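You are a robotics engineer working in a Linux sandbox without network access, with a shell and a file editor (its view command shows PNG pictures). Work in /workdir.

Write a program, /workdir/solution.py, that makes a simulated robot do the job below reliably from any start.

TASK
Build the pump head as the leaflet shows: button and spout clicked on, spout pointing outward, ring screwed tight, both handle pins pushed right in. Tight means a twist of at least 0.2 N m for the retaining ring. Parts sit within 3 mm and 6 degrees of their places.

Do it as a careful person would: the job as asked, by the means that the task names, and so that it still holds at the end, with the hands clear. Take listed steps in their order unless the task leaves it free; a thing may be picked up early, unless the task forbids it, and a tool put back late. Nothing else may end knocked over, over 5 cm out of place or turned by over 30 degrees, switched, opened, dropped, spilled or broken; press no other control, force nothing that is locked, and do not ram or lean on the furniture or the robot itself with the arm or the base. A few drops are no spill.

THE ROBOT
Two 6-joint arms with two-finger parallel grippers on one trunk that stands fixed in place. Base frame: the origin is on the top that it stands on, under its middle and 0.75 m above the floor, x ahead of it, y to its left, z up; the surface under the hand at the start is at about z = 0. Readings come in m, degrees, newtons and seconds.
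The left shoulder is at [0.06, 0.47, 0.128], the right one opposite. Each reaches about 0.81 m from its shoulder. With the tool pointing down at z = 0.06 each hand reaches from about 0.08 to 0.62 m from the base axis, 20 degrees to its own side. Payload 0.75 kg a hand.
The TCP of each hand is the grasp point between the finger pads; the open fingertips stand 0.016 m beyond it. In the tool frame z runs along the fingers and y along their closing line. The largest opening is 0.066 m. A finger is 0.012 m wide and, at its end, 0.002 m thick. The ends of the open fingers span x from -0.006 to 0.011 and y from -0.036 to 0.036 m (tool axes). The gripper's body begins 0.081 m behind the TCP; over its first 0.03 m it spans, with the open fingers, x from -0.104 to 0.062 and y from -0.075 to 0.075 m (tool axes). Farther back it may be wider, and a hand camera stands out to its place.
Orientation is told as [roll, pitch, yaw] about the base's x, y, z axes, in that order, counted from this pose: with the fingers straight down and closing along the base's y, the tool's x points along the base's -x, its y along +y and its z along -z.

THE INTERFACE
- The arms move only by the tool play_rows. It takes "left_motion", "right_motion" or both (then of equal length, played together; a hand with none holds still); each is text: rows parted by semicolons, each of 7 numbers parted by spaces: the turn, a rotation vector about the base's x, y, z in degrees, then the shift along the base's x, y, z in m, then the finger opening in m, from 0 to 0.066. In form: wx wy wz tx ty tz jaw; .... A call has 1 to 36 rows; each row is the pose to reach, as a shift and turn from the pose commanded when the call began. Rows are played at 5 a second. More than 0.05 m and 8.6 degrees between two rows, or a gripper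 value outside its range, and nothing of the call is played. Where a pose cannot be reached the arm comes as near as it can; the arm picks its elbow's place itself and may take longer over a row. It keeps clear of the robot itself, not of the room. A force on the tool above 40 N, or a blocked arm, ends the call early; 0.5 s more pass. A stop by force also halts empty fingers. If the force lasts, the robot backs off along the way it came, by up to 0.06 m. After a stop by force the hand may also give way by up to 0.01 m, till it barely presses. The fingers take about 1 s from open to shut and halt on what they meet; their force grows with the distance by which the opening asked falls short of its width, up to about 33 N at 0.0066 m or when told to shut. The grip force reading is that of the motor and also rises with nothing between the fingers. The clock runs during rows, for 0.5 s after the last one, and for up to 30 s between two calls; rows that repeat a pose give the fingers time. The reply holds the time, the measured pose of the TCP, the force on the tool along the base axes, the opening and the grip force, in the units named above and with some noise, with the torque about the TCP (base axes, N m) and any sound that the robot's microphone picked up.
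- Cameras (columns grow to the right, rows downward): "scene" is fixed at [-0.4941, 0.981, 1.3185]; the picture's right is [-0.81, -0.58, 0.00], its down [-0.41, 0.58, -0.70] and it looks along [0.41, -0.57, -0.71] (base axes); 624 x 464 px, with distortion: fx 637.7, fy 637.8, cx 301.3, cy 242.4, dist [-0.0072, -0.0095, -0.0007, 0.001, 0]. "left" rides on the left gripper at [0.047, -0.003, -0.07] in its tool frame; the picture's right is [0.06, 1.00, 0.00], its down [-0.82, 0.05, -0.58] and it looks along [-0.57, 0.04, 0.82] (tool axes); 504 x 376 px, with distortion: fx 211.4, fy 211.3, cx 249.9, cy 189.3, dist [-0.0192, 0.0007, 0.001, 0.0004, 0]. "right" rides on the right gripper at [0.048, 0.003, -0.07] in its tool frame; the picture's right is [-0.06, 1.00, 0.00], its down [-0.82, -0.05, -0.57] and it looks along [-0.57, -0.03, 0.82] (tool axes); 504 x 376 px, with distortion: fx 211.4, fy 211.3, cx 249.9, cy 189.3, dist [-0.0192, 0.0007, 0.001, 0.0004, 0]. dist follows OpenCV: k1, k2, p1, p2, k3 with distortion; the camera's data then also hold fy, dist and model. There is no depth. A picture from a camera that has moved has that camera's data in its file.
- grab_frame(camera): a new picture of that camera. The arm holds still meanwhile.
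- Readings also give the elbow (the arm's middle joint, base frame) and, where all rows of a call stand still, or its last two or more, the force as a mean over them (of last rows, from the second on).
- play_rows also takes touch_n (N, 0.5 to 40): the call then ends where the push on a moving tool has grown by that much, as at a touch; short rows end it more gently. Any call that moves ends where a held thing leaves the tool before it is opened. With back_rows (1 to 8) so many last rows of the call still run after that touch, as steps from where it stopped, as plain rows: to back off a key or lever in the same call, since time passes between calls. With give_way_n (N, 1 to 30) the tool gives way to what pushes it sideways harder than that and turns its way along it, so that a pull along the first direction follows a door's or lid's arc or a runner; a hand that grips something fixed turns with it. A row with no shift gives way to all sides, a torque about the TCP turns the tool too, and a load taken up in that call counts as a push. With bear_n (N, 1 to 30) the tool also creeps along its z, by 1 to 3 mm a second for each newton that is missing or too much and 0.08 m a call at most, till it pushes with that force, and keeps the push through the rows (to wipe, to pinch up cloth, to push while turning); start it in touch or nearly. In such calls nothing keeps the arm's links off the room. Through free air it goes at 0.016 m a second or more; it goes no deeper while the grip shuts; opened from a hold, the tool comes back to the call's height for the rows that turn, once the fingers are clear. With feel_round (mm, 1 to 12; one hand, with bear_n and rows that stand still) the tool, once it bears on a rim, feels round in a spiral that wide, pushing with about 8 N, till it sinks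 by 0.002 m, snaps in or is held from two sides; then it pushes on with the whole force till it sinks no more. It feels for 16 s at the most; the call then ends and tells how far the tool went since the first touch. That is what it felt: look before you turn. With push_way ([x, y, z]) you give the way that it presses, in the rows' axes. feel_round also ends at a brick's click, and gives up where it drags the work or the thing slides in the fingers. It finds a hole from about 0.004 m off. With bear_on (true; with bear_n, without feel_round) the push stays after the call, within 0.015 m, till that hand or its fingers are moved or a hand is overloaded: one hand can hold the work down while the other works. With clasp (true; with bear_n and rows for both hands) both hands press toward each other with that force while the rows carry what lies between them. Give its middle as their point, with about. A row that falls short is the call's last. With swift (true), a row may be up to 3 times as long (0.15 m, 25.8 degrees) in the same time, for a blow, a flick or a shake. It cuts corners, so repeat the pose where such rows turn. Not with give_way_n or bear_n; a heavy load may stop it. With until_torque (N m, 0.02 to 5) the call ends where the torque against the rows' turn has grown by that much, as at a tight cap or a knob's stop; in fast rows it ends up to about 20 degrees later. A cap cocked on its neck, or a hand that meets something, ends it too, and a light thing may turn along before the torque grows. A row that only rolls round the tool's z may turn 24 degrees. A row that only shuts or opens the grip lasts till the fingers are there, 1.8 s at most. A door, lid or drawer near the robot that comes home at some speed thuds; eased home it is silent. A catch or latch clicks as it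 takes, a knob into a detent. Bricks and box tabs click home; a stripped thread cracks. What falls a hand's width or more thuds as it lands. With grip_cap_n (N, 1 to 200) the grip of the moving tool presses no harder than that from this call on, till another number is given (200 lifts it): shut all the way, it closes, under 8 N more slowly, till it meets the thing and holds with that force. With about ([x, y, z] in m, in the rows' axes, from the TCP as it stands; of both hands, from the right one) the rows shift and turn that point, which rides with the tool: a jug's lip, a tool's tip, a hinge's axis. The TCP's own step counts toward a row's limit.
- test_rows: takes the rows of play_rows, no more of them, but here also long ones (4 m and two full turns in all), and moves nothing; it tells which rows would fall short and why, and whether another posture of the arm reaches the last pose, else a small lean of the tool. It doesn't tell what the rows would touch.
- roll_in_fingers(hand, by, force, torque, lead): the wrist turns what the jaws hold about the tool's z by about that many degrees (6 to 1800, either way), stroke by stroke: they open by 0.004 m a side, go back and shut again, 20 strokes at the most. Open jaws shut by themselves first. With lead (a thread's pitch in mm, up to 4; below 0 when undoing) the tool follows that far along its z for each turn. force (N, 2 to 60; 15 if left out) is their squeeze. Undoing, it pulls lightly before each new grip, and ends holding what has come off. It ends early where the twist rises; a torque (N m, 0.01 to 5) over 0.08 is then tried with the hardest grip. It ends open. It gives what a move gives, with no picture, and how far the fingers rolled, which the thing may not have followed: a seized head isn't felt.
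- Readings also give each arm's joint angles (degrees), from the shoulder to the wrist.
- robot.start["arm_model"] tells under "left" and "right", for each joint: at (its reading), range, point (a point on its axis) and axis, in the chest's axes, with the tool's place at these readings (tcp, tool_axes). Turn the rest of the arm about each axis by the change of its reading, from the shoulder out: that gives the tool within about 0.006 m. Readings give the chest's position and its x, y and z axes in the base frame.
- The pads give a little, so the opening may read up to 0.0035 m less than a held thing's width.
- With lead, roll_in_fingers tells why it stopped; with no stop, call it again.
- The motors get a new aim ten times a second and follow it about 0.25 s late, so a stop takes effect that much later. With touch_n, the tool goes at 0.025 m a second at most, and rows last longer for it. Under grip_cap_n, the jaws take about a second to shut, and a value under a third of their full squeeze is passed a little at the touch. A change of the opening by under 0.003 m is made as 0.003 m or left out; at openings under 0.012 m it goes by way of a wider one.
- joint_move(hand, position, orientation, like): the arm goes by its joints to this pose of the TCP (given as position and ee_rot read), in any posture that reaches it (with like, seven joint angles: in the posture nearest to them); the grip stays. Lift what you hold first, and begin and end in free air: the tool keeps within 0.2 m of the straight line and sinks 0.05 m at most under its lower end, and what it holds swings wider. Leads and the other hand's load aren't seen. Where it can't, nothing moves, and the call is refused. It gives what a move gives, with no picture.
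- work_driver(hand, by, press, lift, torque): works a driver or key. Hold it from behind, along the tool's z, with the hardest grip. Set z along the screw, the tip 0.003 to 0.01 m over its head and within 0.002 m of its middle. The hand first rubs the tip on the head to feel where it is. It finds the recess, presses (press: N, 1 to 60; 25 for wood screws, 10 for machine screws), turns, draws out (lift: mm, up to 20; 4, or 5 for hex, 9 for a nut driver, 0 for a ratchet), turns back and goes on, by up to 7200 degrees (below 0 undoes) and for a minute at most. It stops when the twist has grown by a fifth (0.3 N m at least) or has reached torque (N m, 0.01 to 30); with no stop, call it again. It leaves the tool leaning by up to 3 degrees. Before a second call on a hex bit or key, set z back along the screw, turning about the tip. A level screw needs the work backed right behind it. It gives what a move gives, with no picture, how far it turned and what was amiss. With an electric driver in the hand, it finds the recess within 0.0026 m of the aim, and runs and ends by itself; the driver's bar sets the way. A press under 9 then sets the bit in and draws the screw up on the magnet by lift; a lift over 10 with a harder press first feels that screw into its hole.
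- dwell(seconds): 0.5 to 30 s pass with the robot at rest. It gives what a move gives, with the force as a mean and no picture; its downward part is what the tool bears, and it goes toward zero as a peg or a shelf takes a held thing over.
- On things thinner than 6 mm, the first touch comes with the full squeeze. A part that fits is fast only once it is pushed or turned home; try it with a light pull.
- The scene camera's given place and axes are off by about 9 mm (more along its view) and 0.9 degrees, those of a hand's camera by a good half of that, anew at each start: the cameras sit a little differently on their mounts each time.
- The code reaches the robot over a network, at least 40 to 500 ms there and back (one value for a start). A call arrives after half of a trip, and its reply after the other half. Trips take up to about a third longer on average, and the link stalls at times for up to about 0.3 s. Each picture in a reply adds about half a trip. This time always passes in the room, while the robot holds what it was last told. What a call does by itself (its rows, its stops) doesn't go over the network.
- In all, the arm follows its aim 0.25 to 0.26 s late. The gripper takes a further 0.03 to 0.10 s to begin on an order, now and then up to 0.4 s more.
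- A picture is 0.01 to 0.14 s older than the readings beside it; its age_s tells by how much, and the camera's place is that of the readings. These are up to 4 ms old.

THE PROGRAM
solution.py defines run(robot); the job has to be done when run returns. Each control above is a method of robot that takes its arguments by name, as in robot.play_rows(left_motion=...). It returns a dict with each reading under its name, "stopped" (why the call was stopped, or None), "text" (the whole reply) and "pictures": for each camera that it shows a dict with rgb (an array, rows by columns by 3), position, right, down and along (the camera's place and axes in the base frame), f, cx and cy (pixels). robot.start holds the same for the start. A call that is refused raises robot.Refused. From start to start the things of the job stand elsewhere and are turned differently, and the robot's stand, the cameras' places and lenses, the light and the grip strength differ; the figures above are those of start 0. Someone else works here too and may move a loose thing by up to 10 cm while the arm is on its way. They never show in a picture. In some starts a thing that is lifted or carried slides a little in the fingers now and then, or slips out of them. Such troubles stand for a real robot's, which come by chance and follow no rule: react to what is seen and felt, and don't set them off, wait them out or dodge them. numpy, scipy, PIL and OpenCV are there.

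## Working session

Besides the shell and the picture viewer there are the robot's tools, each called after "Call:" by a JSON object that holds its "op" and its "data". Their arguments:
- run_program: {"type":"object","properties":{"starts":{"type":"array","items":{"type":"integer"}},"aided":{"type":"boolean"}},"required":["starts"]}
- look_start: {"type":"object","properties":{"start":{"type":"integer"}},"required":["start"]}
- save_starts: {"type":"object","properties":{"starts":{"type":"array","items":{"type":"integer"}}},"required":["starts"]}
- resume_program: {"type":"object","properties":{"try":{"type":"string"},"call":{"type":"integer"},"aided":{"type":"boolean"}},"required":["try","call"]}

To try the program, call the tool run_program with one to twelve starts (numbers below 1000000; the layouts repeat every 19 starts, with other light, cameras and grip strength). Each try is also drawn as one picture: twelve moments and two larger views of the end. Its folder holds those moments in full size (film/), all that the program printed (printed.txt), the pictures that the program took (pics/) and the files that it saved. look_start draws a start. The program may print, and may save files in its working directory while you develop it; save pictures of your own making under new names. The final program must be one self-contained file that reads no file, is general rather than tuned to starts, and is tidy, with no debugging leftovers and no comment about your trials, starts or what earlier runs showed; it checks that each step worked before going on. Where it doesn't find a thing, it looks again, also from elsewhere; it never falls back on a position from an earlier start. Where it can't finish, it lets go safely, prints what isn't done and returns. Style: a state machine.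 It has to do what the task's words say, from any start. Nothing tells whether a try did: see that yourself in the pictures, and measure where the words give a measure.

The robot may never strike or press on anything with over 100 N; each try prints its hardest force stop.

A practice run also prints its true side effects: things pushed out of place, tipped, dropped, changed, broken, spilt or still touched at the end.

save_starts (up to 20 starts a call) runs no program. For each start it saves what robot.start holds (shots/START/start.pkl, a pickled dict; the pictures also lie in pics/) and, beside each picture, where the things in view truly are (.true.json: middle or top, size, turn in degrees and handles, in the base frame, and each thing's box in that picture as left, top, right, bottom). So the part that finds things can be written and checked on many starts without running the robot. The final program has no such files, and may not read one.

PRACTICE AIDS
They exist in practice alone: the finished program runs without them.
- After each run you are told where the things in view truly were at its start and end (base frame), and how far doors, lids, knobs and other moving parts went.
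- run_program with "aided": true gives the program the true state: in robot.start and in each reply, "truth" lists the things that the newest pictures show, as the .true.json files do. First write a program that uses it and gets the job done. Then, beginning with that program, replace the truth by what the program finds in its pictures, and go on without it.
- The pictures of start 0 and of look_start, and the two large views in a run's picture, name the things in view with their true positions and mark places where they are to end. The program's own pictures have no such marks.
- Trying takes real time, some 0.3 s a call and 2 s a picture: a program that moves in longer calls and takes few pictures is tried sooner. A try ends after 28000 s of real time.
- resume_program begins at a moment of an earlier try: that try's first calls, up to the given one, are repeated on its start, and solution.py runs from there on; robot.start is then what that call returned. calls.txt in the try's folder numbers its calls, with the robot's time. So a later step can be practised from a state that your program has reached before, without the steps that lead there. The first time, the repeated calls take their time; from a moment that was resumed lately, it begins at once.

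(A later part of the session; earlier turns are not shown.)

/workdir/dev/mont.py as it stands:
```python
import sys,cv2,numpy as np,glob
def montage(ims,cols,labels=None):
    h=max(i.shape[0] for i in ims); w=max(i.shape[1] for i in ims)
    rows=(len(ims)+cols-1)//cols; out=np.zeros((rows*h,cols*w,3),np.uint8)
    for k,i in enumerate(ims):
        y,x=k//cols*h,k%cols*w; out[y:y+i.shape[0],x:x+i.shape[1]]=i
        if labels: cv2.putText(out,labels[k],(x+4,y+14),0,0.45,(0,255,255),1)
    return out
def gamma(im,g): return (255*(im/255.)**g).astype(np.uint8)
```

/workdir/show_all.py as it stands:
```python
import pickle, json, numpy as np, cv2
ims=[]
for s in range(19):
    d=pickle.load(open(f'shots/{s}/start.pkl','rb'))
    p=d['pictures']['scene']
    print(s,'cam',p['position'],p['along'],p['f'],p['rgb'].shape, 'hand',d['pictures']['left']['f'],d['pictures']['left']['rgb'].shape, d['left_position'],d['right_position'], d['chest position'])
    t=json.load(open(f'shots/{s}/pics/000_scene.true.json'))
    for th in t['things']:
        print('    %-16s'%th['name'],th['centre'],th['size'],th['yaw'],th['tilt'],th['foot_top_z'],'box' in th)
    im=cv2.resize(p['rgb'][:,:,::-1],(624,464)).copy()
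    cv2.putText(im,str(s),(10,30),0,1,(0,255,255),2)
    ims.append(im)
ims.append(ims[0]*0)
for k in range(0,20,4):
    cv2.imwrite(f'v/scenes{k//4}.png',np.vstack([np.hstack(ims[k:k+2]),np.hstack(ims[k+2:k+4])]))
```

```bash
cd /workdir; python3 show_all.py; ls v runs/006_start2 | head -150
```

```text
0 cam [-0.4941  0.981   1.3185] [ 0.4074 -0.5711 -0.7127] 637.7 (464, 624, 3) hand 211.4 (376, 504, 3) [0.3324, 0.1229, 0.2232] [0.3637, -0.2064, 0.2236] [0.0001, -0.0001, 0.128]
    pump housing     [0.306, 0.055, 0.027] [0.112, 0.151, 0.054] 120.0 0 [0.0, 0.054] True
    air valve        [0.263, 0.2, 0.025] [0.016, 0.016, 0.034] -98.0 0 [0.008, 0.042] True
    pump spring      [0.101, -0.021, 0.017] [0.024, 0.023, 0.034] 37.0 0 [0.0, 0.034] True
    pump bellows     [0.163, -0.34, 0.023] [0.048, 0.048, 0.046] 129.0 0 [0.0, 0.046] True
    carrying handle  [0.314, -0.136, 0.008] [0.108, 0.086, 0.015] 21.0 0 [0.0, 0.015] True
    handle pin       [0.316, 0.246, 0.016] [0.013, 0.013, 0.035] 93.0 91 [0.01, 0.023] False
    handle pin       [0.316, 0.171, 0.016] [0.013, 0.013, 0.035] 93.0 91 [0.01, 0.023] False
    pump button      [0.065, -0.188, 0.009] [0.048, 0.048, 0.018] 158.0 0 [0.0, 0.018] True
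    retaining ring   [0.267, -0.351, 0.01] [0.061, 0.061, 0.019] 32.0 0 [0.0, 0.019] True
    pouring spout    [0.282, 0.349, 0.012] [0.018, 0.06, 0.035] 70.0 90 [-0.001, 0.025] True
    leaflet          [0.558, 0.028, 0.133] [0.42, 0.193, 0.265] -95.0 0 [0.0, 0.265] True
1 cam [-0.0064  0.7725  0.3209] [ 0.3957 -0.8774 -0.2714] 637.7 (464, 624, 3) hand 211.4 (376, 504, 3) [0.3043, 0.1824, 0.2834] [0.3455, -0.0784, 0.2222] [0.0001, -0.0, 0.1282]
    pump housing     [0.363, 0.033, 0.027] [0.112, 0.151, 0.054] 8.0 0 [0.0, 0.054] True
    air valve        [0.46, 0.136, 0.017] [0.016, 0.016, 0.034] 148.0 0 [0.0, 0.034] True
    pump spring      [0.472, 0.187, 0.017] [0.024, 0.023, 0.034] -45.0 0 [0.0, 0.034] True
    pump bellows     [0.179, -0.298, 0.023] [0.048, 0.048, 0.046] -104.0 0 [0.0, 0.046] True
    carrying handle  [0.375, -0.138, 0.008] [0.108, 0.086, 0.015] 86.0 0 [0.0, 0.015] True
    handle pin       [0.366, 0.296, 0.016] [0.013, 0.013, 0.035] 93.0 91 [0.01, 0.023] True
    handle pin       [0.366, 0.221, 0.016] [0.013, 0.013, 0.035] 93.0 91 [0.01, 0.023] True
    pump button      [0.155, -0.181, 0.009] [0.048, 0.048, 0.018] -115.0 0 [0.0, 0.018] True
    retaining ring   [0.258, -0.139, 0.01] [0.061, 0.061, 0.019] -103.0 0 [0.0, 0.019] True
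    pouring spout    [0.291, 0.333, 0.015] [0.018, 0.06, 0.035] -24.0 90 [0.004, 0.027] True
    leaflet          [0.624, 0.007, 0.133] [0.42, 0.193, 0.265] -93.0 0 [0.0, 0.265] True
2 cam [ 0.046  -0.0514  1.0291] [ 0.2652  0.0564 -0.9625] 637.7 (464, 624, 3) hand 211.4 (376, 504, 3) [0.343, 0.0899, 0.2227] [0.3142, -0.1633, 0.2242] [0.0001, 0.0001, 0.128]
    pump housing     [0.272, 0.025, 0.027] [0.112, 0.151, 0.054] 107.0 0 [0.0, 0.054] True
    air valve        [0.453, -0.009, 0.017] [0.016, 0.016, 0.034] 157.0 0 [0.0, 0.034] True
    pump spring      [0.405, -0.001, 0.017] [0.024, 0.023, 0.034] -123.0 0 [0.0, 0.034] True
    pump bellows     [0.451, -0.103, 0.023] [0.048, 0.048, 0.046] -85.0 0 [0.0, 0.046] True
    carrying handle  [0.326, -0.176, 0.008] [0.108, 0.086, 0.015] -87.0 0 [0.0, 0.015] True
    handle pin       [0.366, 0.246, 0.016] [0.013, 0.013, 0.035] 93.0 91 [0.01, 0.023] True
    handle pin       [0.366, 0.171, 0.016] [0.013, 0.013, 0.035] 93.0 91 [0.01, 0.023] True
    pump button      [0.125, -0.08, 0.009] [0.048, 0.048, 0.018] 162.0 0 [0.0, 0.018] True
    retaining ring   [0.301, -0.355, 0.01] [0.061, 0.061, 0.019] 133.0 0 [0.0, 0.019] True
    pouring spout    [0.316, 0.365, 0.007] [0.018, 0.06, 0.035] -5.0 90 [-0.004, 0.019] True
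    leaflet          [0.611, 0.04, 0.133] [0.42, 0.193, 0.265] -90.0 0 [0.0, 0.265] True
3 cam [-0.2091  0.2084  1.3616] [ 0.3169 -0.1478 -0.9369] 637.7 (464, 624, 3) hand 211.4 (376, 504, 3) [0.3631, 0.2084, 0.224] [0.3228, -0.1459, 0.2234] [0.0, -0.0, 0.1281]
    pump housing     [0.169, 0.063, 0.027] [0.112, 0.151, 0.054] 122.0 0 [0.0, 0.054] True
    air valve        [0.341, 0.024, 0.017] [0.016, 0.016, 0.034] -144.0 0 [0.0, 0.034] True
    pump spring      [0.37, 0.257, 0.017] [0.024, 0.023, 0.034] -140.0 0 [0.0, 0.034] True
    pump bellows     [0.254, -0.103, 0.023] [0.048, 0.048, 0.046] 100.0 0 [0.0, 0.046] True
    carrying handle  [0.379, -0.249, 0.008] [0.108, 0.086, 0.015] -139.0 0 [0.0, 0.015] True
    handle pin       [0.266, 0.296, 0.016] [0.013, 0.013, 0.035] 93.0 91 [0.01, 0.023] True
    handle pin       [0.266, 0.221, 0.016] [0.013, 0.013, 0.035] 93.0 91 [0.01, 0.023] True
    pump button      [0.091, -0.08, 0.009] [0.048, 0.048, 0.018] -75.0 0 [0.0, 0.018] True
    retaining ring   [0.122, -0.277, 0.01] [0.061, 0.061, 0.019] 13.0 0 [0.0, 0.019] True
    pouring spout    [0.224, 0.348, 0.024] [0.018, 0.06, 0.035] -101.0 4 [0.005, 0.044] True
    leaflet          [0.527, 0.06, 0.133] [0.42, 0.193, 0.265] -89.0 0 [0.0, 0.265] True
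4 cam [-0.1838  1.0481  0.4786] [ 0.3899 -0.8646 -0.317 ] 637.7 (464, 624, 3) hand 211.4 (376, 504, 3) [0.3298, 0.1297, 0.2728] [0.3163, -0.1602, 0.2239] [-0.0, -0.0, 0.1279]
    pump housing     [0.251, 0.019, 0.027] [0.112, 0.151, 0.054] -162.0 0 [0.0, 0.054] True
    air valve        [0.448, 0.151, 0.017] [0.016, 0.016, 0.034] 93.0 0 [0.0, 0.034] True
    pump spring      [0.443, 0.255, 0.017] [0.024, 0.023, 0.034] -100.0 0 [0.0, 0.034] True
    pump bellows     [0.189, -0.279, 0.023] [0.048, 0.048, 0.046] 105.0 0 [0.0, 0.046] True
    carrying handle  [0.376, -0.186, 0.008] [0.108, 0.086, 0.015] 180.0 0 [0.0, 0.015] True
    handle pin       [0.366, 0.246, 0.016] [0.013, 0.013, 0.035] 93.0 91 [0.01, 0.023] True
    handle pin       [0.366, 0.171, 0.016] [0.013, 0.013, 0.035] 93.0 91 [0.01, 0.023] True
    pump button      [0.148, -0.152, 0.009] [0.048, 0.048, 0.018] 45.0 0 [0.0, 0.018] True
    retaining ring   [0.289, -0.298, 0.01] [0.061, 0.061, 0.019] 61.0 0 [0.0, 0.019] True
    pouring spout    [0.224, 0.321, 0.007] [0.018, 0.06, 0.035] 3.0 90 [-0.004, 0.019] True
    leaflet          [0.607, -0.027, 0.133] [0.42, 0.193, 0.265] -93.0 0 [0.0, 0.265] True
5 cam [-0.0516 -0.0516  1.3141] [ 0.2835  0.0742 -0.9561] 637.7 (464, 624, 3) hand 211.4 (376, 504, 3) [0.3233, 0.1457, 0.224] [0.3119, -0.1686, 0.2882] [0.0, 0.0003, 0.1279]
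    pump housing     [0.292, 0.025, 0.027] [0.112, 0.151, 0.054] -88.0 0 [0.0, 0.054] True
    air valve        [0.31, 0.197, 0.025] [0.016, 0.016, 0.034] 168.0 0 [0.008, 0.042] True
    pump spring      [0.461, 0.116, 0.017] [0.024, 0.023, 0.034] -16.0 0 [0.0, 0.034] True
    pump bellows     [0.088, -0.059, 0.023] [0.048, 0.048, 0.046] -172.0 0 [0.0, 0.046] True
    carrying handle  [0.437, -0.142, 0.008] [0.108, 0.086, 0.015] -163.0 0 [0.0, 0.015] True
    handle pin       [0.366, 0.296, 0.016] [0.013, 0.013, 0.035] 93.0 91 [0.01, 0.023] True
    handle pin       [0.366, 0.221, 0.016] [0.013, 0.013, 0.035] 93.0 91 [0.01, 0.023] True
    pump button      [0.291, -0.125, 0.009] [0.048, 0.048, 0.018] 19.0 0 [0.0, 0.018] True
    retaining ring   [0.286, -0.253, 0.01] [0.061, 0.061, 0.019] -111.0 0 [0.0, 0.019] True
    pouring spout    [0.325, 0.393, 0.012] [0.018, 0.06, 0.035] 41.0 80 [-0.003, 0.027] True
    leaflet          [0.613, 0.156, 0.133] [0.42, 0.193, 0.265] -85.0 0 [0.0, 0.265] True
6 cam [-0.1075 -0.4947  0.8703] [ 0.4258  0.4972 -0.756 ] 594.9 (464, 624, 3) hand 211.4 (376, 504, 3) [0.3237, 0.1442, 0.223] [0.3255, -0.1398, 0.2236] [-0.0, 0.0, 0.1281]
    pump housing     [0.376, 0.036, 0.027] [0.112, 0.151, 0.054] -5.0 0 [0.0, 0.054] True
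    air valve        [0.111, 0.112, 0.017] [0.016, 0.016, 0.034] -156.0 0 [0.0, 0.034] True
    pump spring      [0.3, 0.281, 0.025] [0.024, 0.023, 0.034] 97.0 0 [0.008, 0.042] True
    pump bellows     [0.164, 0.023, 0.023] [0.048, 0.048, 0.046] 50.0 0 [0.0, 0.046] True
    carrying handle  [0.376, -0.203, 0.008] [0.108, 0.086, 0.015] -15.0 0 [0.0, 0.015] False
    handle pin       [0.366, 0.246, 0.016] [0.013, 0.013, 0.035] 93.0 91 [0.01, 0.023] True
    handle pin       [0.366, 0.171, 0.016] [0.013, 0.013, 0.035] 93.0 91 [0.01, 0.023] True
    pump button      [0.129, -0.142, 0.009] [0.048, 0.048, 0.018] -94.0 0 [0.0, 0.018] True
    retaining ring   [0.452, -0.372, 0.01] [0.061, 0.061, 0.019] -126.0 0 [0.0, 0.019] True
    pouring spout    [0.302, 0.347, 0.012] [0.018, 0.06, 0.035] 119.0 88 [-0.005, 0.028] True
    leaflet          [0.605, 0.008, 0.133] [0.42, 0.193, 0.265] -93.0 0 [0.0, 0.265] True
7 cam [-0.2224  0.5071  0.914 ] [ 0.3833 -0.6009 -0.7015] 637.7 (464, 624, 3) hand 211.4 (376, 504, 3) [0.3972, 0.4706, 0.2863] [0.3141, -0.3917, 0.2922] [-0.0, -0.0002, 0.1279]
    pump housing     [0.102, -0.154, 0.027] [0.112, 0.151, 0.054] 111.0 0 [0.0, 0.054] True
    air valve        [0.377, -0.177, 0.017] [0.016, 0.016, 0.034] 158.0 0 [0.0, 0.034] True
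    pump spring      [0.152, 0.081, 0.017] [0.024, 0.023, 0.034] -98.0 0 [0.0, 0.034] True
    pump bellows     [0.308, -0.487, 0.023] [0.048, 0.048, 0.046] -149.0 0 [0.0, 0.046] True
    carrying handle  [0.421, -0.294, 0.008] [0.108, 0.086, 0.015] 85.0 0 [0.0, 0.015] True
    handle pin       [0.366, 0.046, 0.016] [0.013, 0.013, 0.035] 93.0 91 [0.01, 0.023] True
    handle pin       [0.366, -0.029, 0.016] [0.013, 0.013, 0.035] 93.0 91 [0.01, 0.023] True
    pump button      [0.303, -0.314, 0.009] [0.048, 0.048, 0.018] 144.0 0 [0.0, 0.018] True
    retaining ring   [0.216, -0.47, 0.01] [0.061, 0.061, 0.019] 77.0 0 [0.0, 0.019] True
    pouring spout    [0.328, 0.144, 0.012] [0.018, 0.06, 0.035] 39.0 81 [-0.003, 0.027] True
    bezel ring       [0.369, 0.475, 0.006] [0.051, 0.051, 0.011] -90.0 0 [0.0, 0.011] False
    bezel ring       [0.369, 0.39, 0.006] [0.051, 0.051, 0.011] -90.0 0 [0.0, 0.011] False
    leaflet          [0.623, 0.75, 0.133] [0.42, 0.193, 0.265] -90.0 0 [0.0, 0.265] False
8 cam [-0.0694  0.032   1.0491] [ 0.309  -0.0888 -0.9469] 637.7 (464, 624, 3) hand 211.4 (376, 504, 3) [0.3481, 0.0654, 0.2221] [0.3955, -0.3628, 0.2247] [0.0001, 0.0002, 0.1279]
    pump housing     [0.174, -0.013, 0.027] [0.112, 0.151, 0.054] -75.0 0 [0.0, 0.054] True
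    air valve        [0.321, -0.116, 0.017] [0.016, 0.016, 0.034] -165.0 0 [0.0, 0.034] True
    pump spring      [0.267, 0.091, 0.017] [0.024, 0.023, 0.034] -73.0 0 [0.0, 0.034] True
    pump bellows     [0.353, 0.015, 0.023] [0.048, 0.048, 0.046] -76.0 0 [0.0, 0.046] True
    carrying handle  [0.363, -0.315, 0.008] [0.108, 0.086, 0.015] 34.0 0 [0.0, 0.015] True
    handle pin       [0.266, 0.246, 0.016] [0.013, 0.013, 0.035] 93.0 91 [0.01, 0.023] True
    handle pin       [0.266, 0.171, 0.016] [0.013, 0.013, 0.035] 93.0 91 [0.01, 0.023] True
    pump button      [0.25, -0.155, 0.009] [0.048, 0.048, 0.018] 173.0 0 [0.0, 0.018] True
    retaining ring   [0.209, -0.311, 0.01] [0.061, 0.061, 0.019] 26.0 0 [0.0, 0.019] True
    pouring spout    [0.182, 0.279, 0.015] [0.018, 0.06, 0.035] 151.0 90 [0.004, 0.027] True
    leaflet          [0.521, 0.03, 0.133] [0.42, 0.193, 0.265] -92.0 0 [0.0, 0.265] True
9 cam [ 0.7005 -0.5648  1.0878] [-0.4229  0.4359 -0.7945] 637.7 (464, 624, 3) hand 211.4 (376, 504, 3) [0.2954, 0.196, 0.3101] [0.3397, -0.0987, 0.2223] [0.0, -0.0002, 0.1281]
    pump housing     [0.177, -0.059, 0.027] [0.112, 0.151, 0.054] -173.0 0 [0.0, 0.054] True
    air valve        [0.357, -0.01, 0.017] [0.016, 0.016, 0.034] 129.0 0 [0.0, 0.034] True
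    pump spring      [0.131, 0.054, 0.017] [0.024, 0.023, 0.034] -16.0 0 [0.0, 0.034] True
    pump bellows     [0.013, -0.114, 0.023] [0.048, 0.048, 0.046] -140.0 0 [0.0, 0.046] True
    carrying handle  [0.081, 0.17, 0.008] [0.108, 0.086, 0.015] -117.0 0 [0.0, 0.015] True
    handle pin       [0.084, -0.296, 0.016] [0.013, 0.013, 0.035] -87.0 91 [0.01, 0.023] True
    handle pin       [0.084, -0.221, 0.016] [0.013, 0.013, 0.035] -87.0 91 [0.01, 0.023] True
    pump button      [0.035, 0.29, 0.009] [0.048, 0.048, 0.018] -173.0 0 [0.0, 0.018] True
    retaining ring   [0.183, 0.303, 0.01] [0.061, 0.061, 0.019] 17.0 0 [0.0, 0.019] True
    pouring spout    [0.224, -0.313, 0.007] [0.018, 0.06, 0.035] -91.0 90 [-0.004, 0.019] True
10 cam [-0.7228  1.3546  1.5106] [ 0.4707 -0.6217 -0.626 ] 637.7 (464, 624, 3) hand 211.4 (376, 504, 3) [0.3428, 0.0899, 0.223] [0.3202, -0.1511, 0.2235] [-0.0, 0.0002, 0.128]
    pump housing     [0.188, 0.054, 0.027] [0.112, 0.151, 0.054] -115.0 0 [0.0, 0.054] True
    air valve        [0.386, 0.086, 0.017] [0.016, 0.016, 0.034] -131.0 0 [0.0, 0.034] False
    pump spring      [0.315, 0.077, 0.017] [0.024, 0.023, 0.034] 114.0 0 [0.0, 0.034] True
    pump bellows     [0.354, -0.077, 0.023] [0.048, 0.048, 0.046] 27.0 0 [0.0, 0.046] True
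    carrying handle  [0.446, -0.249, 0.008] [0.108, 0.086, 0.015] -111.0 0 [0.0, 0.015] True
    handle pin       [0.316, 0.296, 0.016] [0.013, 0.013, 0.035] 93.0 91 [0.01, 0.023] True
    handle pin       [0.316, 0.221, 0.016] [0.013, 0.013, 0.035] 93.0 91 [0.01, 0.023] False
    pump button      [0.183, -0.138, 0.009] [0.048, 0.048, 0.018] 160.0 0 [0.0, 0.018] True
    retaining ring   [0.262, -0.362, 0.01] [0.061, 0.061, 0.019] 68.0 0 [0.0, 0.019] True
    pouring spout    [0.246, 0.35, 0.028] [0.018, 0.06, 0.035] -90.0 1 [0.01, 0.046] True
    leaflet          [0.557, 0.164, 0.133] [0.42, 0.193, 0.265] -84.0 0 [0.0, 0.265] True
11 cam [-0.1017 -0.1225  1.322 ] [ 0.2777  0.1195 -0.9532] 637.7 (464, 624, 3) hand 211.4 (376, 504, 3) [0.3649, 0.2053, 0.2236] [0.3347, -0.1153, 0.223] [0.0001, -0.0001, 0.1278]
    pump housing     [0.274, 0.076, 0.027] [0.112, 0.151, 0.054] -8.0 0 [0.0, 0.054] True
    air valve        [0.414, 0.157, 0.017] [0.016, 0.016, 0.034] 23.0 0 [0.0, 0.034] True
    pump spring      [0.423, 0.256, 0.017] [0.024, 0.023, 0.034] 21.0 0 [0.0, 0.034] True
    pump bellows     [0.292, -0.104, 0.023] [0.048, 0.048, 0.046] 163.0 0 [0.0, 0.046] True
    carrying handle  [0.371, -0.233, 0.008] [0.108, 0.086, 0.015] 5.0 0 [0.0, 0.015] True
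    handle pin       [0.316, 0.296, 0.016] [0.013, 0.013, 0.035] 93.0 91 [0.01, 0.023] True
    handle pin       [0.316, 0.221, 0.016] [0.013, 0.013, 0.035] 93.0 91 [0.01, 0.023] True
    pump button      [0.153, -0.019, 0.009] [0.048, 0.048, 0.018] -3.0 0 [0.0, 0.018] True
    retaining ring   [0.111, -0.215, 0.01] [0.061, 0.061, 0.019] -166.0 0 [0.0, 0.019] True
    pouring spout    [0.164, 0.327, 0.007] [0.018, 0.06, 0.035] -130.0 90 [-0.004, 0.019] True
    leaflet          [0.563, 0.018, 0.133] [0.42, 0.193, 0.265] -90.0 0 [0.0, 0.265] True
12 cam [0.0276 0.5468 0.9134] [ 0.2367 -0.5281 -0.8155] 514.8 (464, 624, 3) hand 211.4 (376, 504, 3) [0.3353, 0.1161, 0.2233] [0.3297, -0.1294, 0.2231] [0.0001, -0.0001, 0.1279]
    pump housing     [0.211, 0.026, 0.027] [0.112, 0.151, 0.054] -138.0 0 [0.0, 0.054] True
    pump bellows     [0.413, 0.118, 0.023] [0.048, 0.048, 0.046] 147.0 0 [0.0, 0.046] True
    carrying handle  [0.46, -0.224, 0.008] [0.108, 0.086, 0.015] 78.0 0 [0.0, 0.015] True
    handle pin       [0.366, 0.296, 0.016] [0.013, 0.013, 0.035] 93.0 91 [0.01, 0.023] True
    handle pin       [0.366, 0.221, 0.016] [0.013, 0.013, 0.035] 93.0 91 [0.01, 0.023] True
    pump button      [0.231, -0.268, 0.009] [0.048, 0.048, 0.018] 103.0 0 [0.0, 0.018] True
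    retaining ring   [0.339, -0.297, 0.01] [0.061, 0.061, 0.019] -79.0 0 [0.0, 0.019] True
    pouring spout    [0.339, 0.374, 0.015] [0.018, 0.06, 0.035] -72.0 90 [0.004, 0.027] True
    leaflet          [0.616, 0.092, 0.133] [0.42, 0.193, 0.265] -87.0 0 [0.0, 0.265] True
13 cam [-0.3187  0.5573  0.8419] [ 0.548  -0.5167 -0.6578] 498.3 (464, 624, 3) hand 211.4 (376, 504, 3) [0.3963, 0.4704, 0.2504] [0.3005, -0.4185, 0.2543] [-0.0001, -0.0002, 0.1281]
    pump housing     [0.083, -0.153, 0.027] [0.112, 0.151, 0.054] 137.0 0 [0.0, 0.054] True
    air valve        [0.159, 0.015, 0.017] [0.016, 0.016, 0.034] -40.0 0 [0.0, 0.034] True
    pump spring      [0.308, -0.081, 0.017] [0.024, 0.023, 0.034] -42.0 0 [0.0, 0.034] True
    pump bellows     [0.33, -0.502, 0.023] [0.048, 0.048, 0.046] -11.0 0 [0.0, 0.046] True
    carrying handle  [0.305, -0.2, 0.008] [0.108, 0.086, 0.015] -116.0 0 [0.0, 0.015] True
    handle pin       [0.316, 0.096, 0.016] [0.013, 0.013, 0.035] 93.0 91 [0.01, 0.023] True
    handle pin       [0.316, 0.021, 0.016] [0.013, 0.013, 0.035] 93.0 91 [0.01, 0.023] True
    pump button      [0.331, -0.378, 0.009] [0.048, 0.048, 0.018] 91.0 0 [0.0, 0.018] True
    retaining ring   [0.16, -0.344, 0.01] [0.061, 0.061, 0.019] -66.0 0 [0.0, 0.019] True
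    pouring spout    [0.239, 0.228, 0.007] [0.018, 0.06, 0.035] -34.0 90 [-0.004, 0.019] True
    bezel ring       [0.319, 0.44, 0.006] [0.051, 0.051, 0.011] -90.0 0 [0.0, 0.011] True
    bezel ring       [0.319, 0.525, 0.006] [0.051, 0.051, 0.011] -90.0 0 [0.0, 0.011] True
    push button      [0.224, 0.486, 0.008] [0.026, 0.024, 0.016] -90.0 0 [0.0, 0.016] True
    leaflet          [0.573, 0.8, 0.133] [0.42, 0.193, 0.265] -90.0 0 [0.0, 0.265] True
    leaflet          [0.573, -0.14, 0.133] [0.42, 0.193, 0.265] -90.0 0 [0.0, 0.265] True
14 cam [-0.0265  0.6635  1.1088] [ 0.268  -0.5262 -0.807 ] 637.7 (464, 624, 3) hand 211.4 (376, 504, 3) [0.3388, 0.1042, 0.2233] [0.2881, -0.2057, 0.3017] [-0.0002, 0.0, 0.1281]
    pump housing     [0.309, 0.034, 0.027] [0.112, 0.151, 0.054] 53.0 0 [0.0, 0.054] True
    air valve        [0.306, -0.115, 0.017] [0.016, 0.016, 0.034] -114.0 0 [0.0, 0.034] True
    pump spring      [0.433, 0.001, 0.017] [0.024, 0.023, 0.034] 103.0 0 [0.0, 0.034] False
    pump bellows     [0.108, -0.075, 0.023] [0.048, 0.048, 0.046] -18.0 0 [0.0, 0.046] True
    carrying handle  [0.34, -0.248, 0.008] [0.108, 0.086, 0.015] -61.0 0 [0.0, 0.015] True
    handle pin       [0.366, 0.246, 0.016] [0.013, 0.013, 0.035] 93.0 91 [0.01, 0.023] True
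    handle pin       [0.366, 0.171, 0.016] [0.013, 0.013, 0.035] 93.0 91 [0.01, 0.023] True
    pump button      [0.165, -0.283, 0.009] [0.048, 0.048, 0.018] -174.0 0 [0.0, 0.018] True
    retaining ring   [0.194, -0.388, 0.01] [0.061, 0.061, 0.019] -14.0 0 [0.0, 0.019] True
    pouring spout    [0.197, 0.282, 0.007] [0.018, 0.06, 0.035] -158.0 90 [-0.004, 0.019] True
    leaflet          [0.619, 0.047, 0.133] [0.42, 0.193, 0.265] -91.0 0 [0.0, 0.265] True
15 cam [-0.0786  0.1262  1.3696] [ 0.1843 -0.0582 -0.9812] 637.7 (464, 624, 3) hand 211.4 (376, 504, 3) [0.3476, 0.0666, 0.2226] [0.3642, -0.2063, 0.2238] [0.0, 0.0002, 0.1282]
    pump housing     [0.338, 0.028, 0.027] [0.112, 0.151, 0.054] -40.0 0 [0.0, 0.054] True
    air valve        [0.362, 0.158, 0.009] [0.016, 0.016, 0.034] 134.0 73 [-0.005, 0.023] True
    pump spring      [0.08, 0.149, 0.017] [0.024, 0.023, 0.034] -105.0 0 [0.0, 0.034] True
    pump bellows     [0.136, 0.026, 0.023] [0.048, 0.048, 0.046] 0.0 0 [0.0, 0.046] True
    carrying handle  [0.296, -0.166, 0.008] [0.108, 0.086, 0.015] -165.0 0 [0.0, 0.015] True
    handle pin       [0.316, 0.246, 0.016] [0.013, 0.013, 0.035] 93.0 91 [0.01, 0.023] True
    handle pin       [0.316, 0.171, 0.016] [0.013, 0.013, 0.035] 93.0 91 [0.01, 0.023] True
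    pump button      [0.145, -0.159, 0.009] [0.048, 0.048, 0.018] 37.0 0 [0.0, 0.018] True
    retaining ring   [0.242, -0.381, 0.01] [0.061, 0.061, 0.019] 129.0 0 [0.0, 0.019] True
    pouring spout    [0.221, 0.29, 0.015] [0.018, 0.06, 0.035] -104.0 92 [0.003, 0.028] True
    leaflet          [0.563, 0.02, 0.133] [0.42, 0.193, 0.265] -95.0 0 [0.0, 0.265] True
16 cam [-0.0599  1.0005  0.8458] [ 0.247  -0.7429 -0.6221] 637.7 (464, 624, 3) hand 211.4 (376, 504, 3) [0.3181, 0.1559, 0.2811] [0.3219, -0.1465, 0.2242] [0.0001, 0.0001, 0.128]
    pump housing     [0.21, 0.038, 0.027] [0.112, 0.151, 0.054] 77.0 0 [0.0, 0.054] True
    air valve        [0.317, 0.199, 0.025] [0.016, 0.016, 0.034] 90.0 0 [0.008, 0.042] True
    pump spring      [0.364, 0.07, 0.017] [0.024, 0.023, 0.034] -65.0 0 [0.0, 0.034] True
    pump bellows     [0.432, 0.051, 0.023] [0.048, 0.048, 0.046] 37.0 0 [0.0, 0.046] True
    carrying handle  [0.408, -0.064, 0.008] [0.108, 0.086, 0.015] -100.0 0 [0.0, 0.015] True
    handle pin       [0.366, 0.246, 0.016] [0.013, 0.013, 0.035] 93.0 91 [0.01, 0.023] True
    handle pin       [0.366, 0.171, 0.016] [0.013, 0.013, 0.035] 93.0 91 [0.01, 0.023] True
    pump button      [0.227, -0.1, 0.009] [0.048, 0.048, 0.018] 32.0 0 [0.0, 0.018] False
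    retaining ring   [0.176, -0.315, 0.01] [0.061, 0.061, 0.019] -124.0 0 [0.0, 0.019] True
    pouring spout    [0.3, 0.38, 0.007] [0.018, 0.06, 0.035] -68.0 90 [-0.004, 0.019] True
    leaflet          [0.612, 0.083, 0.133] [0.42, 0.193, 0.265] -90.0 0 [0.0, 0.265] True
17 cam [-0.0068  0.2225  0.9495] [ 0.2993 -0.2094 -0.9309] 590.3 (464, 624, 3) hand 211.4 (376, 504, 3) [0.3233, 0.1448, 0.2236] [0.3421, -0.0925, 0.2226] [-0.0001, -0.0002, 0.1279]
    pump housing     [0.201, 0.095, 0.027] [0.112, 0.151, 0.054] -134.0 0 [0.0, 0.054] True
    air valve        [0.446, 0.103, 0.017] [0.016, 0.016, 0.034] 148.0 0 [0.0, 0.034] False
    pump spring      [0.392, 0.028, 0.017] [0.024, 0.023, 0.034] 45.0 0 [0.0, 0.034] True
    pump bellows     [0.112, -0.174, 0.023] [0.048, 0.048, 0.046] 4.0 0 [0.0, 0.046] True
    carrying handle  [0.377, -0.129, 0.008] [0.108, 0.086, 0.015] -172.0 0 [0.0, 0.015] True
    handle pin       [0.316, 0.296, 0.016] [0.013, 0.013, 0.035] 93.0 91 [0.01, 0.023] True
    handle pin       [0.316, 0.221, 0.016] [0.013, 0.013, 0.035] 93.0 91 [0.01, 0.023] True
    pump button      [0.218, -0.093, 0.009] [0.048, 0.048, 0.018] 32.0 0 [0.0, 0.018] True
    retaining ring   [0.199, -0.203, 0.01] [0.061, 0.061, 0.019] -26.0 0 [0.0, 0.019] True
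    pouring spout    [0.238, 0.342, 0.015] [0.018, 0.06, 0.035] -32.0 90 [0.004, 0.027] True
    leaflet          [0.576, 0.043, 0.133] [0.42, 0.193, 0.265] -88.0 0 [0.0, 0.265] True
18 cam [-0.2241 -0.3894  0.6817] [ 0.5824  0.4914 -0.6476] 566.5 (464, 624, 3) hand 211.4 (376, 504, 3) [0.3224, 0.1475, 0.2587] [0.3346, -0.1166, 0.2231] [0.0002, -0.0, 0.1281]
    pump housing     [0.401, 0.077, 0.027] [0.112, 0.151, 0.054] 130.0 0 [0.0, 0.054] True
    air valve        [0.115, 0.245, 0.017] [0.016, 0.016, 0.034] -129.0 0 [0.0, 0.034] True
    pump spring      [0.222, 0.127, 0.017] [0.024, 0.023, 0.034] 162.0 0 [0.0, 0.034] True
    pump bellows     [0.215, -0.02, 0.023] [0.048, 0.048, 0.046] -81.0 0 [0.0, 0.046] True
    carrying handle  [0.447, -0.12, 0.008] [0.108, 0.086, 0.015] -90.0 0 [0.0, 0.015] True
    handle pin       [0.366, 0.296, 0.016] [0.013, 0.013, 0.035] 93.0 91 [0.01, 0.023] True
    handle pin       [0.366, 0.221, 0.016] [0.013, 0.013, 0.035] 93.0 91 [0.01, 0.023] True
    pump button      [0.334, -0.135, 0.009] [0.048, 0.048, 0.018] 150.0 0 [0.0, 0.018] True
    retaining ring   [0.15, -0.142, 0.01] [0.061, 0.061, 0.019] 52.0 0 [0.0, 0.019] True
    pouring spout    [0.296, 0.35, 0.028] [0.018, 0.06, 0.035] -90.0 1 [0.01, 0.046] True
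    leaflet          [0.62, 0.076, 0.133] [0.42, 0.193, 0.265] -89.0 0 [0.0, 0.265] True
runs/006_start2:
calls.txt
film
film.png
log.pkl
pics
printed.txt
solution.py
x_bell01.png
x_bell02.png
x_bell03.png
x_handle00.png
x_handle01.png
x_handle02.png
x_handle03.png
x_handle04.png
x_handle05.png
x_hous01.png
x_hous02.png
x_hous03.png
x_hous04.png
x_hous05.png
x_hous06.png
x_hous07.png
x_hous08.png
x_hous11.png
x_hous12.png
x_hous13.png
x_hous15.png
x_hous16.png
x_pin00.png
x_pin01.png
x_pin02.png
x_pin03.png
x_pin04.png
x_pin05.png
x_ring00.png
x_ring01.png
x_ring02.png
x_ring03.png
x_spout00.png
x_spout01.png
x_spout02.png
x_spout03.png
x_spout04.png
x_spout05.png
x_spring01.png
x_spring02.png
x_spring03.png
x_valve04.png
x_valve05.png

v:
a.png
b.png
c.png
scenes0.png
scenes1.png
scenes2.png
scenes3.png
scenes4.png
```

```bash
cd /workdir; ls runs/005_start0; python3 -c "
import sys; sys.path.insert(0,'dev')
from mont import *
names=['hous02','hous08','handle01','handle04','ring01','ring03','bell02','spring02','valve04','spout01','spout04','pin02']
ims=[gamma(cv2.imread(f'runs/006_start2/x_{n}.png'),0.7) for n in names]
cv2.imwrite('v/a.png',montage(ims,4,names))
"
```

```text
calls.txt
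film
film.png
log.pkl
pics
printed.txt
solution.py
x_leaf00.png
x_leaf01.png
x_leaf02.png
x_leaf03.png
x_leaf10.png
x_leaf11.png
x_leaf12.png
x_leaf13.png
x_leaf20.png
x_leaf21.png
x_leaf22.png
```

View /workdir/v/a.png

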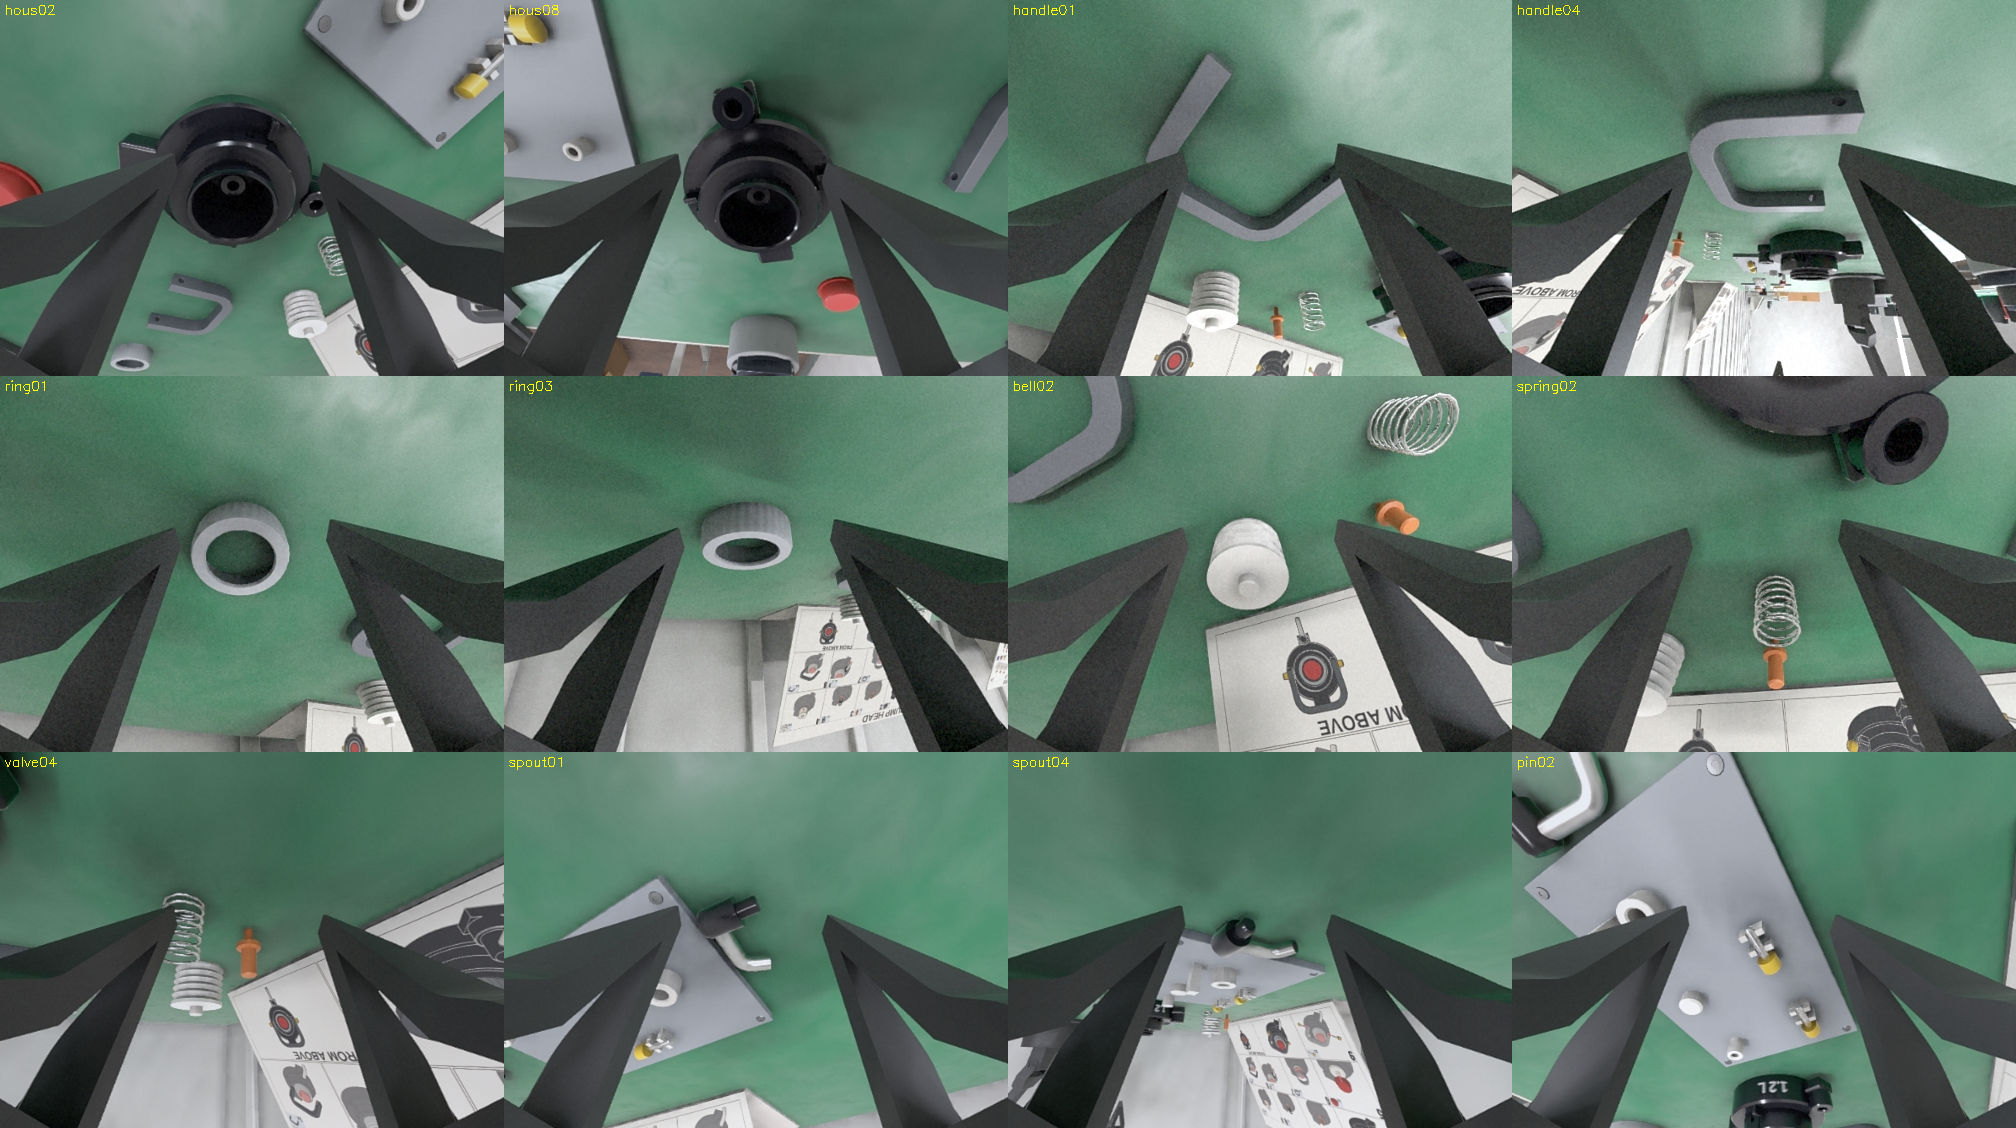

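```bash
cd /workdir; python3 -c "
import sys; sys.path.insert(0,'dev')
from mont import *
names=['00','01','02','03','10','11','12','13','20','21','22']
ims=[cv2.imread(f'runs/005_start0/x_leaf{n}.png')[::-1,::-1].copy() for n in names]
cv2.imwrite('v/a.png',montage(ims,4,names))
ims=[cv2.imread(f'shots/{s}/pics/000_left.png') for s in range(19)]
cv2.imwrite('v/b.png',montage([cv2.resize(i,None,fx=0.75,fy=0.75,interpolation=cv2.INTER_AREA) for i in ims],5,[str(s) for s in range(19)]))
"
```

```text
(no output)
```

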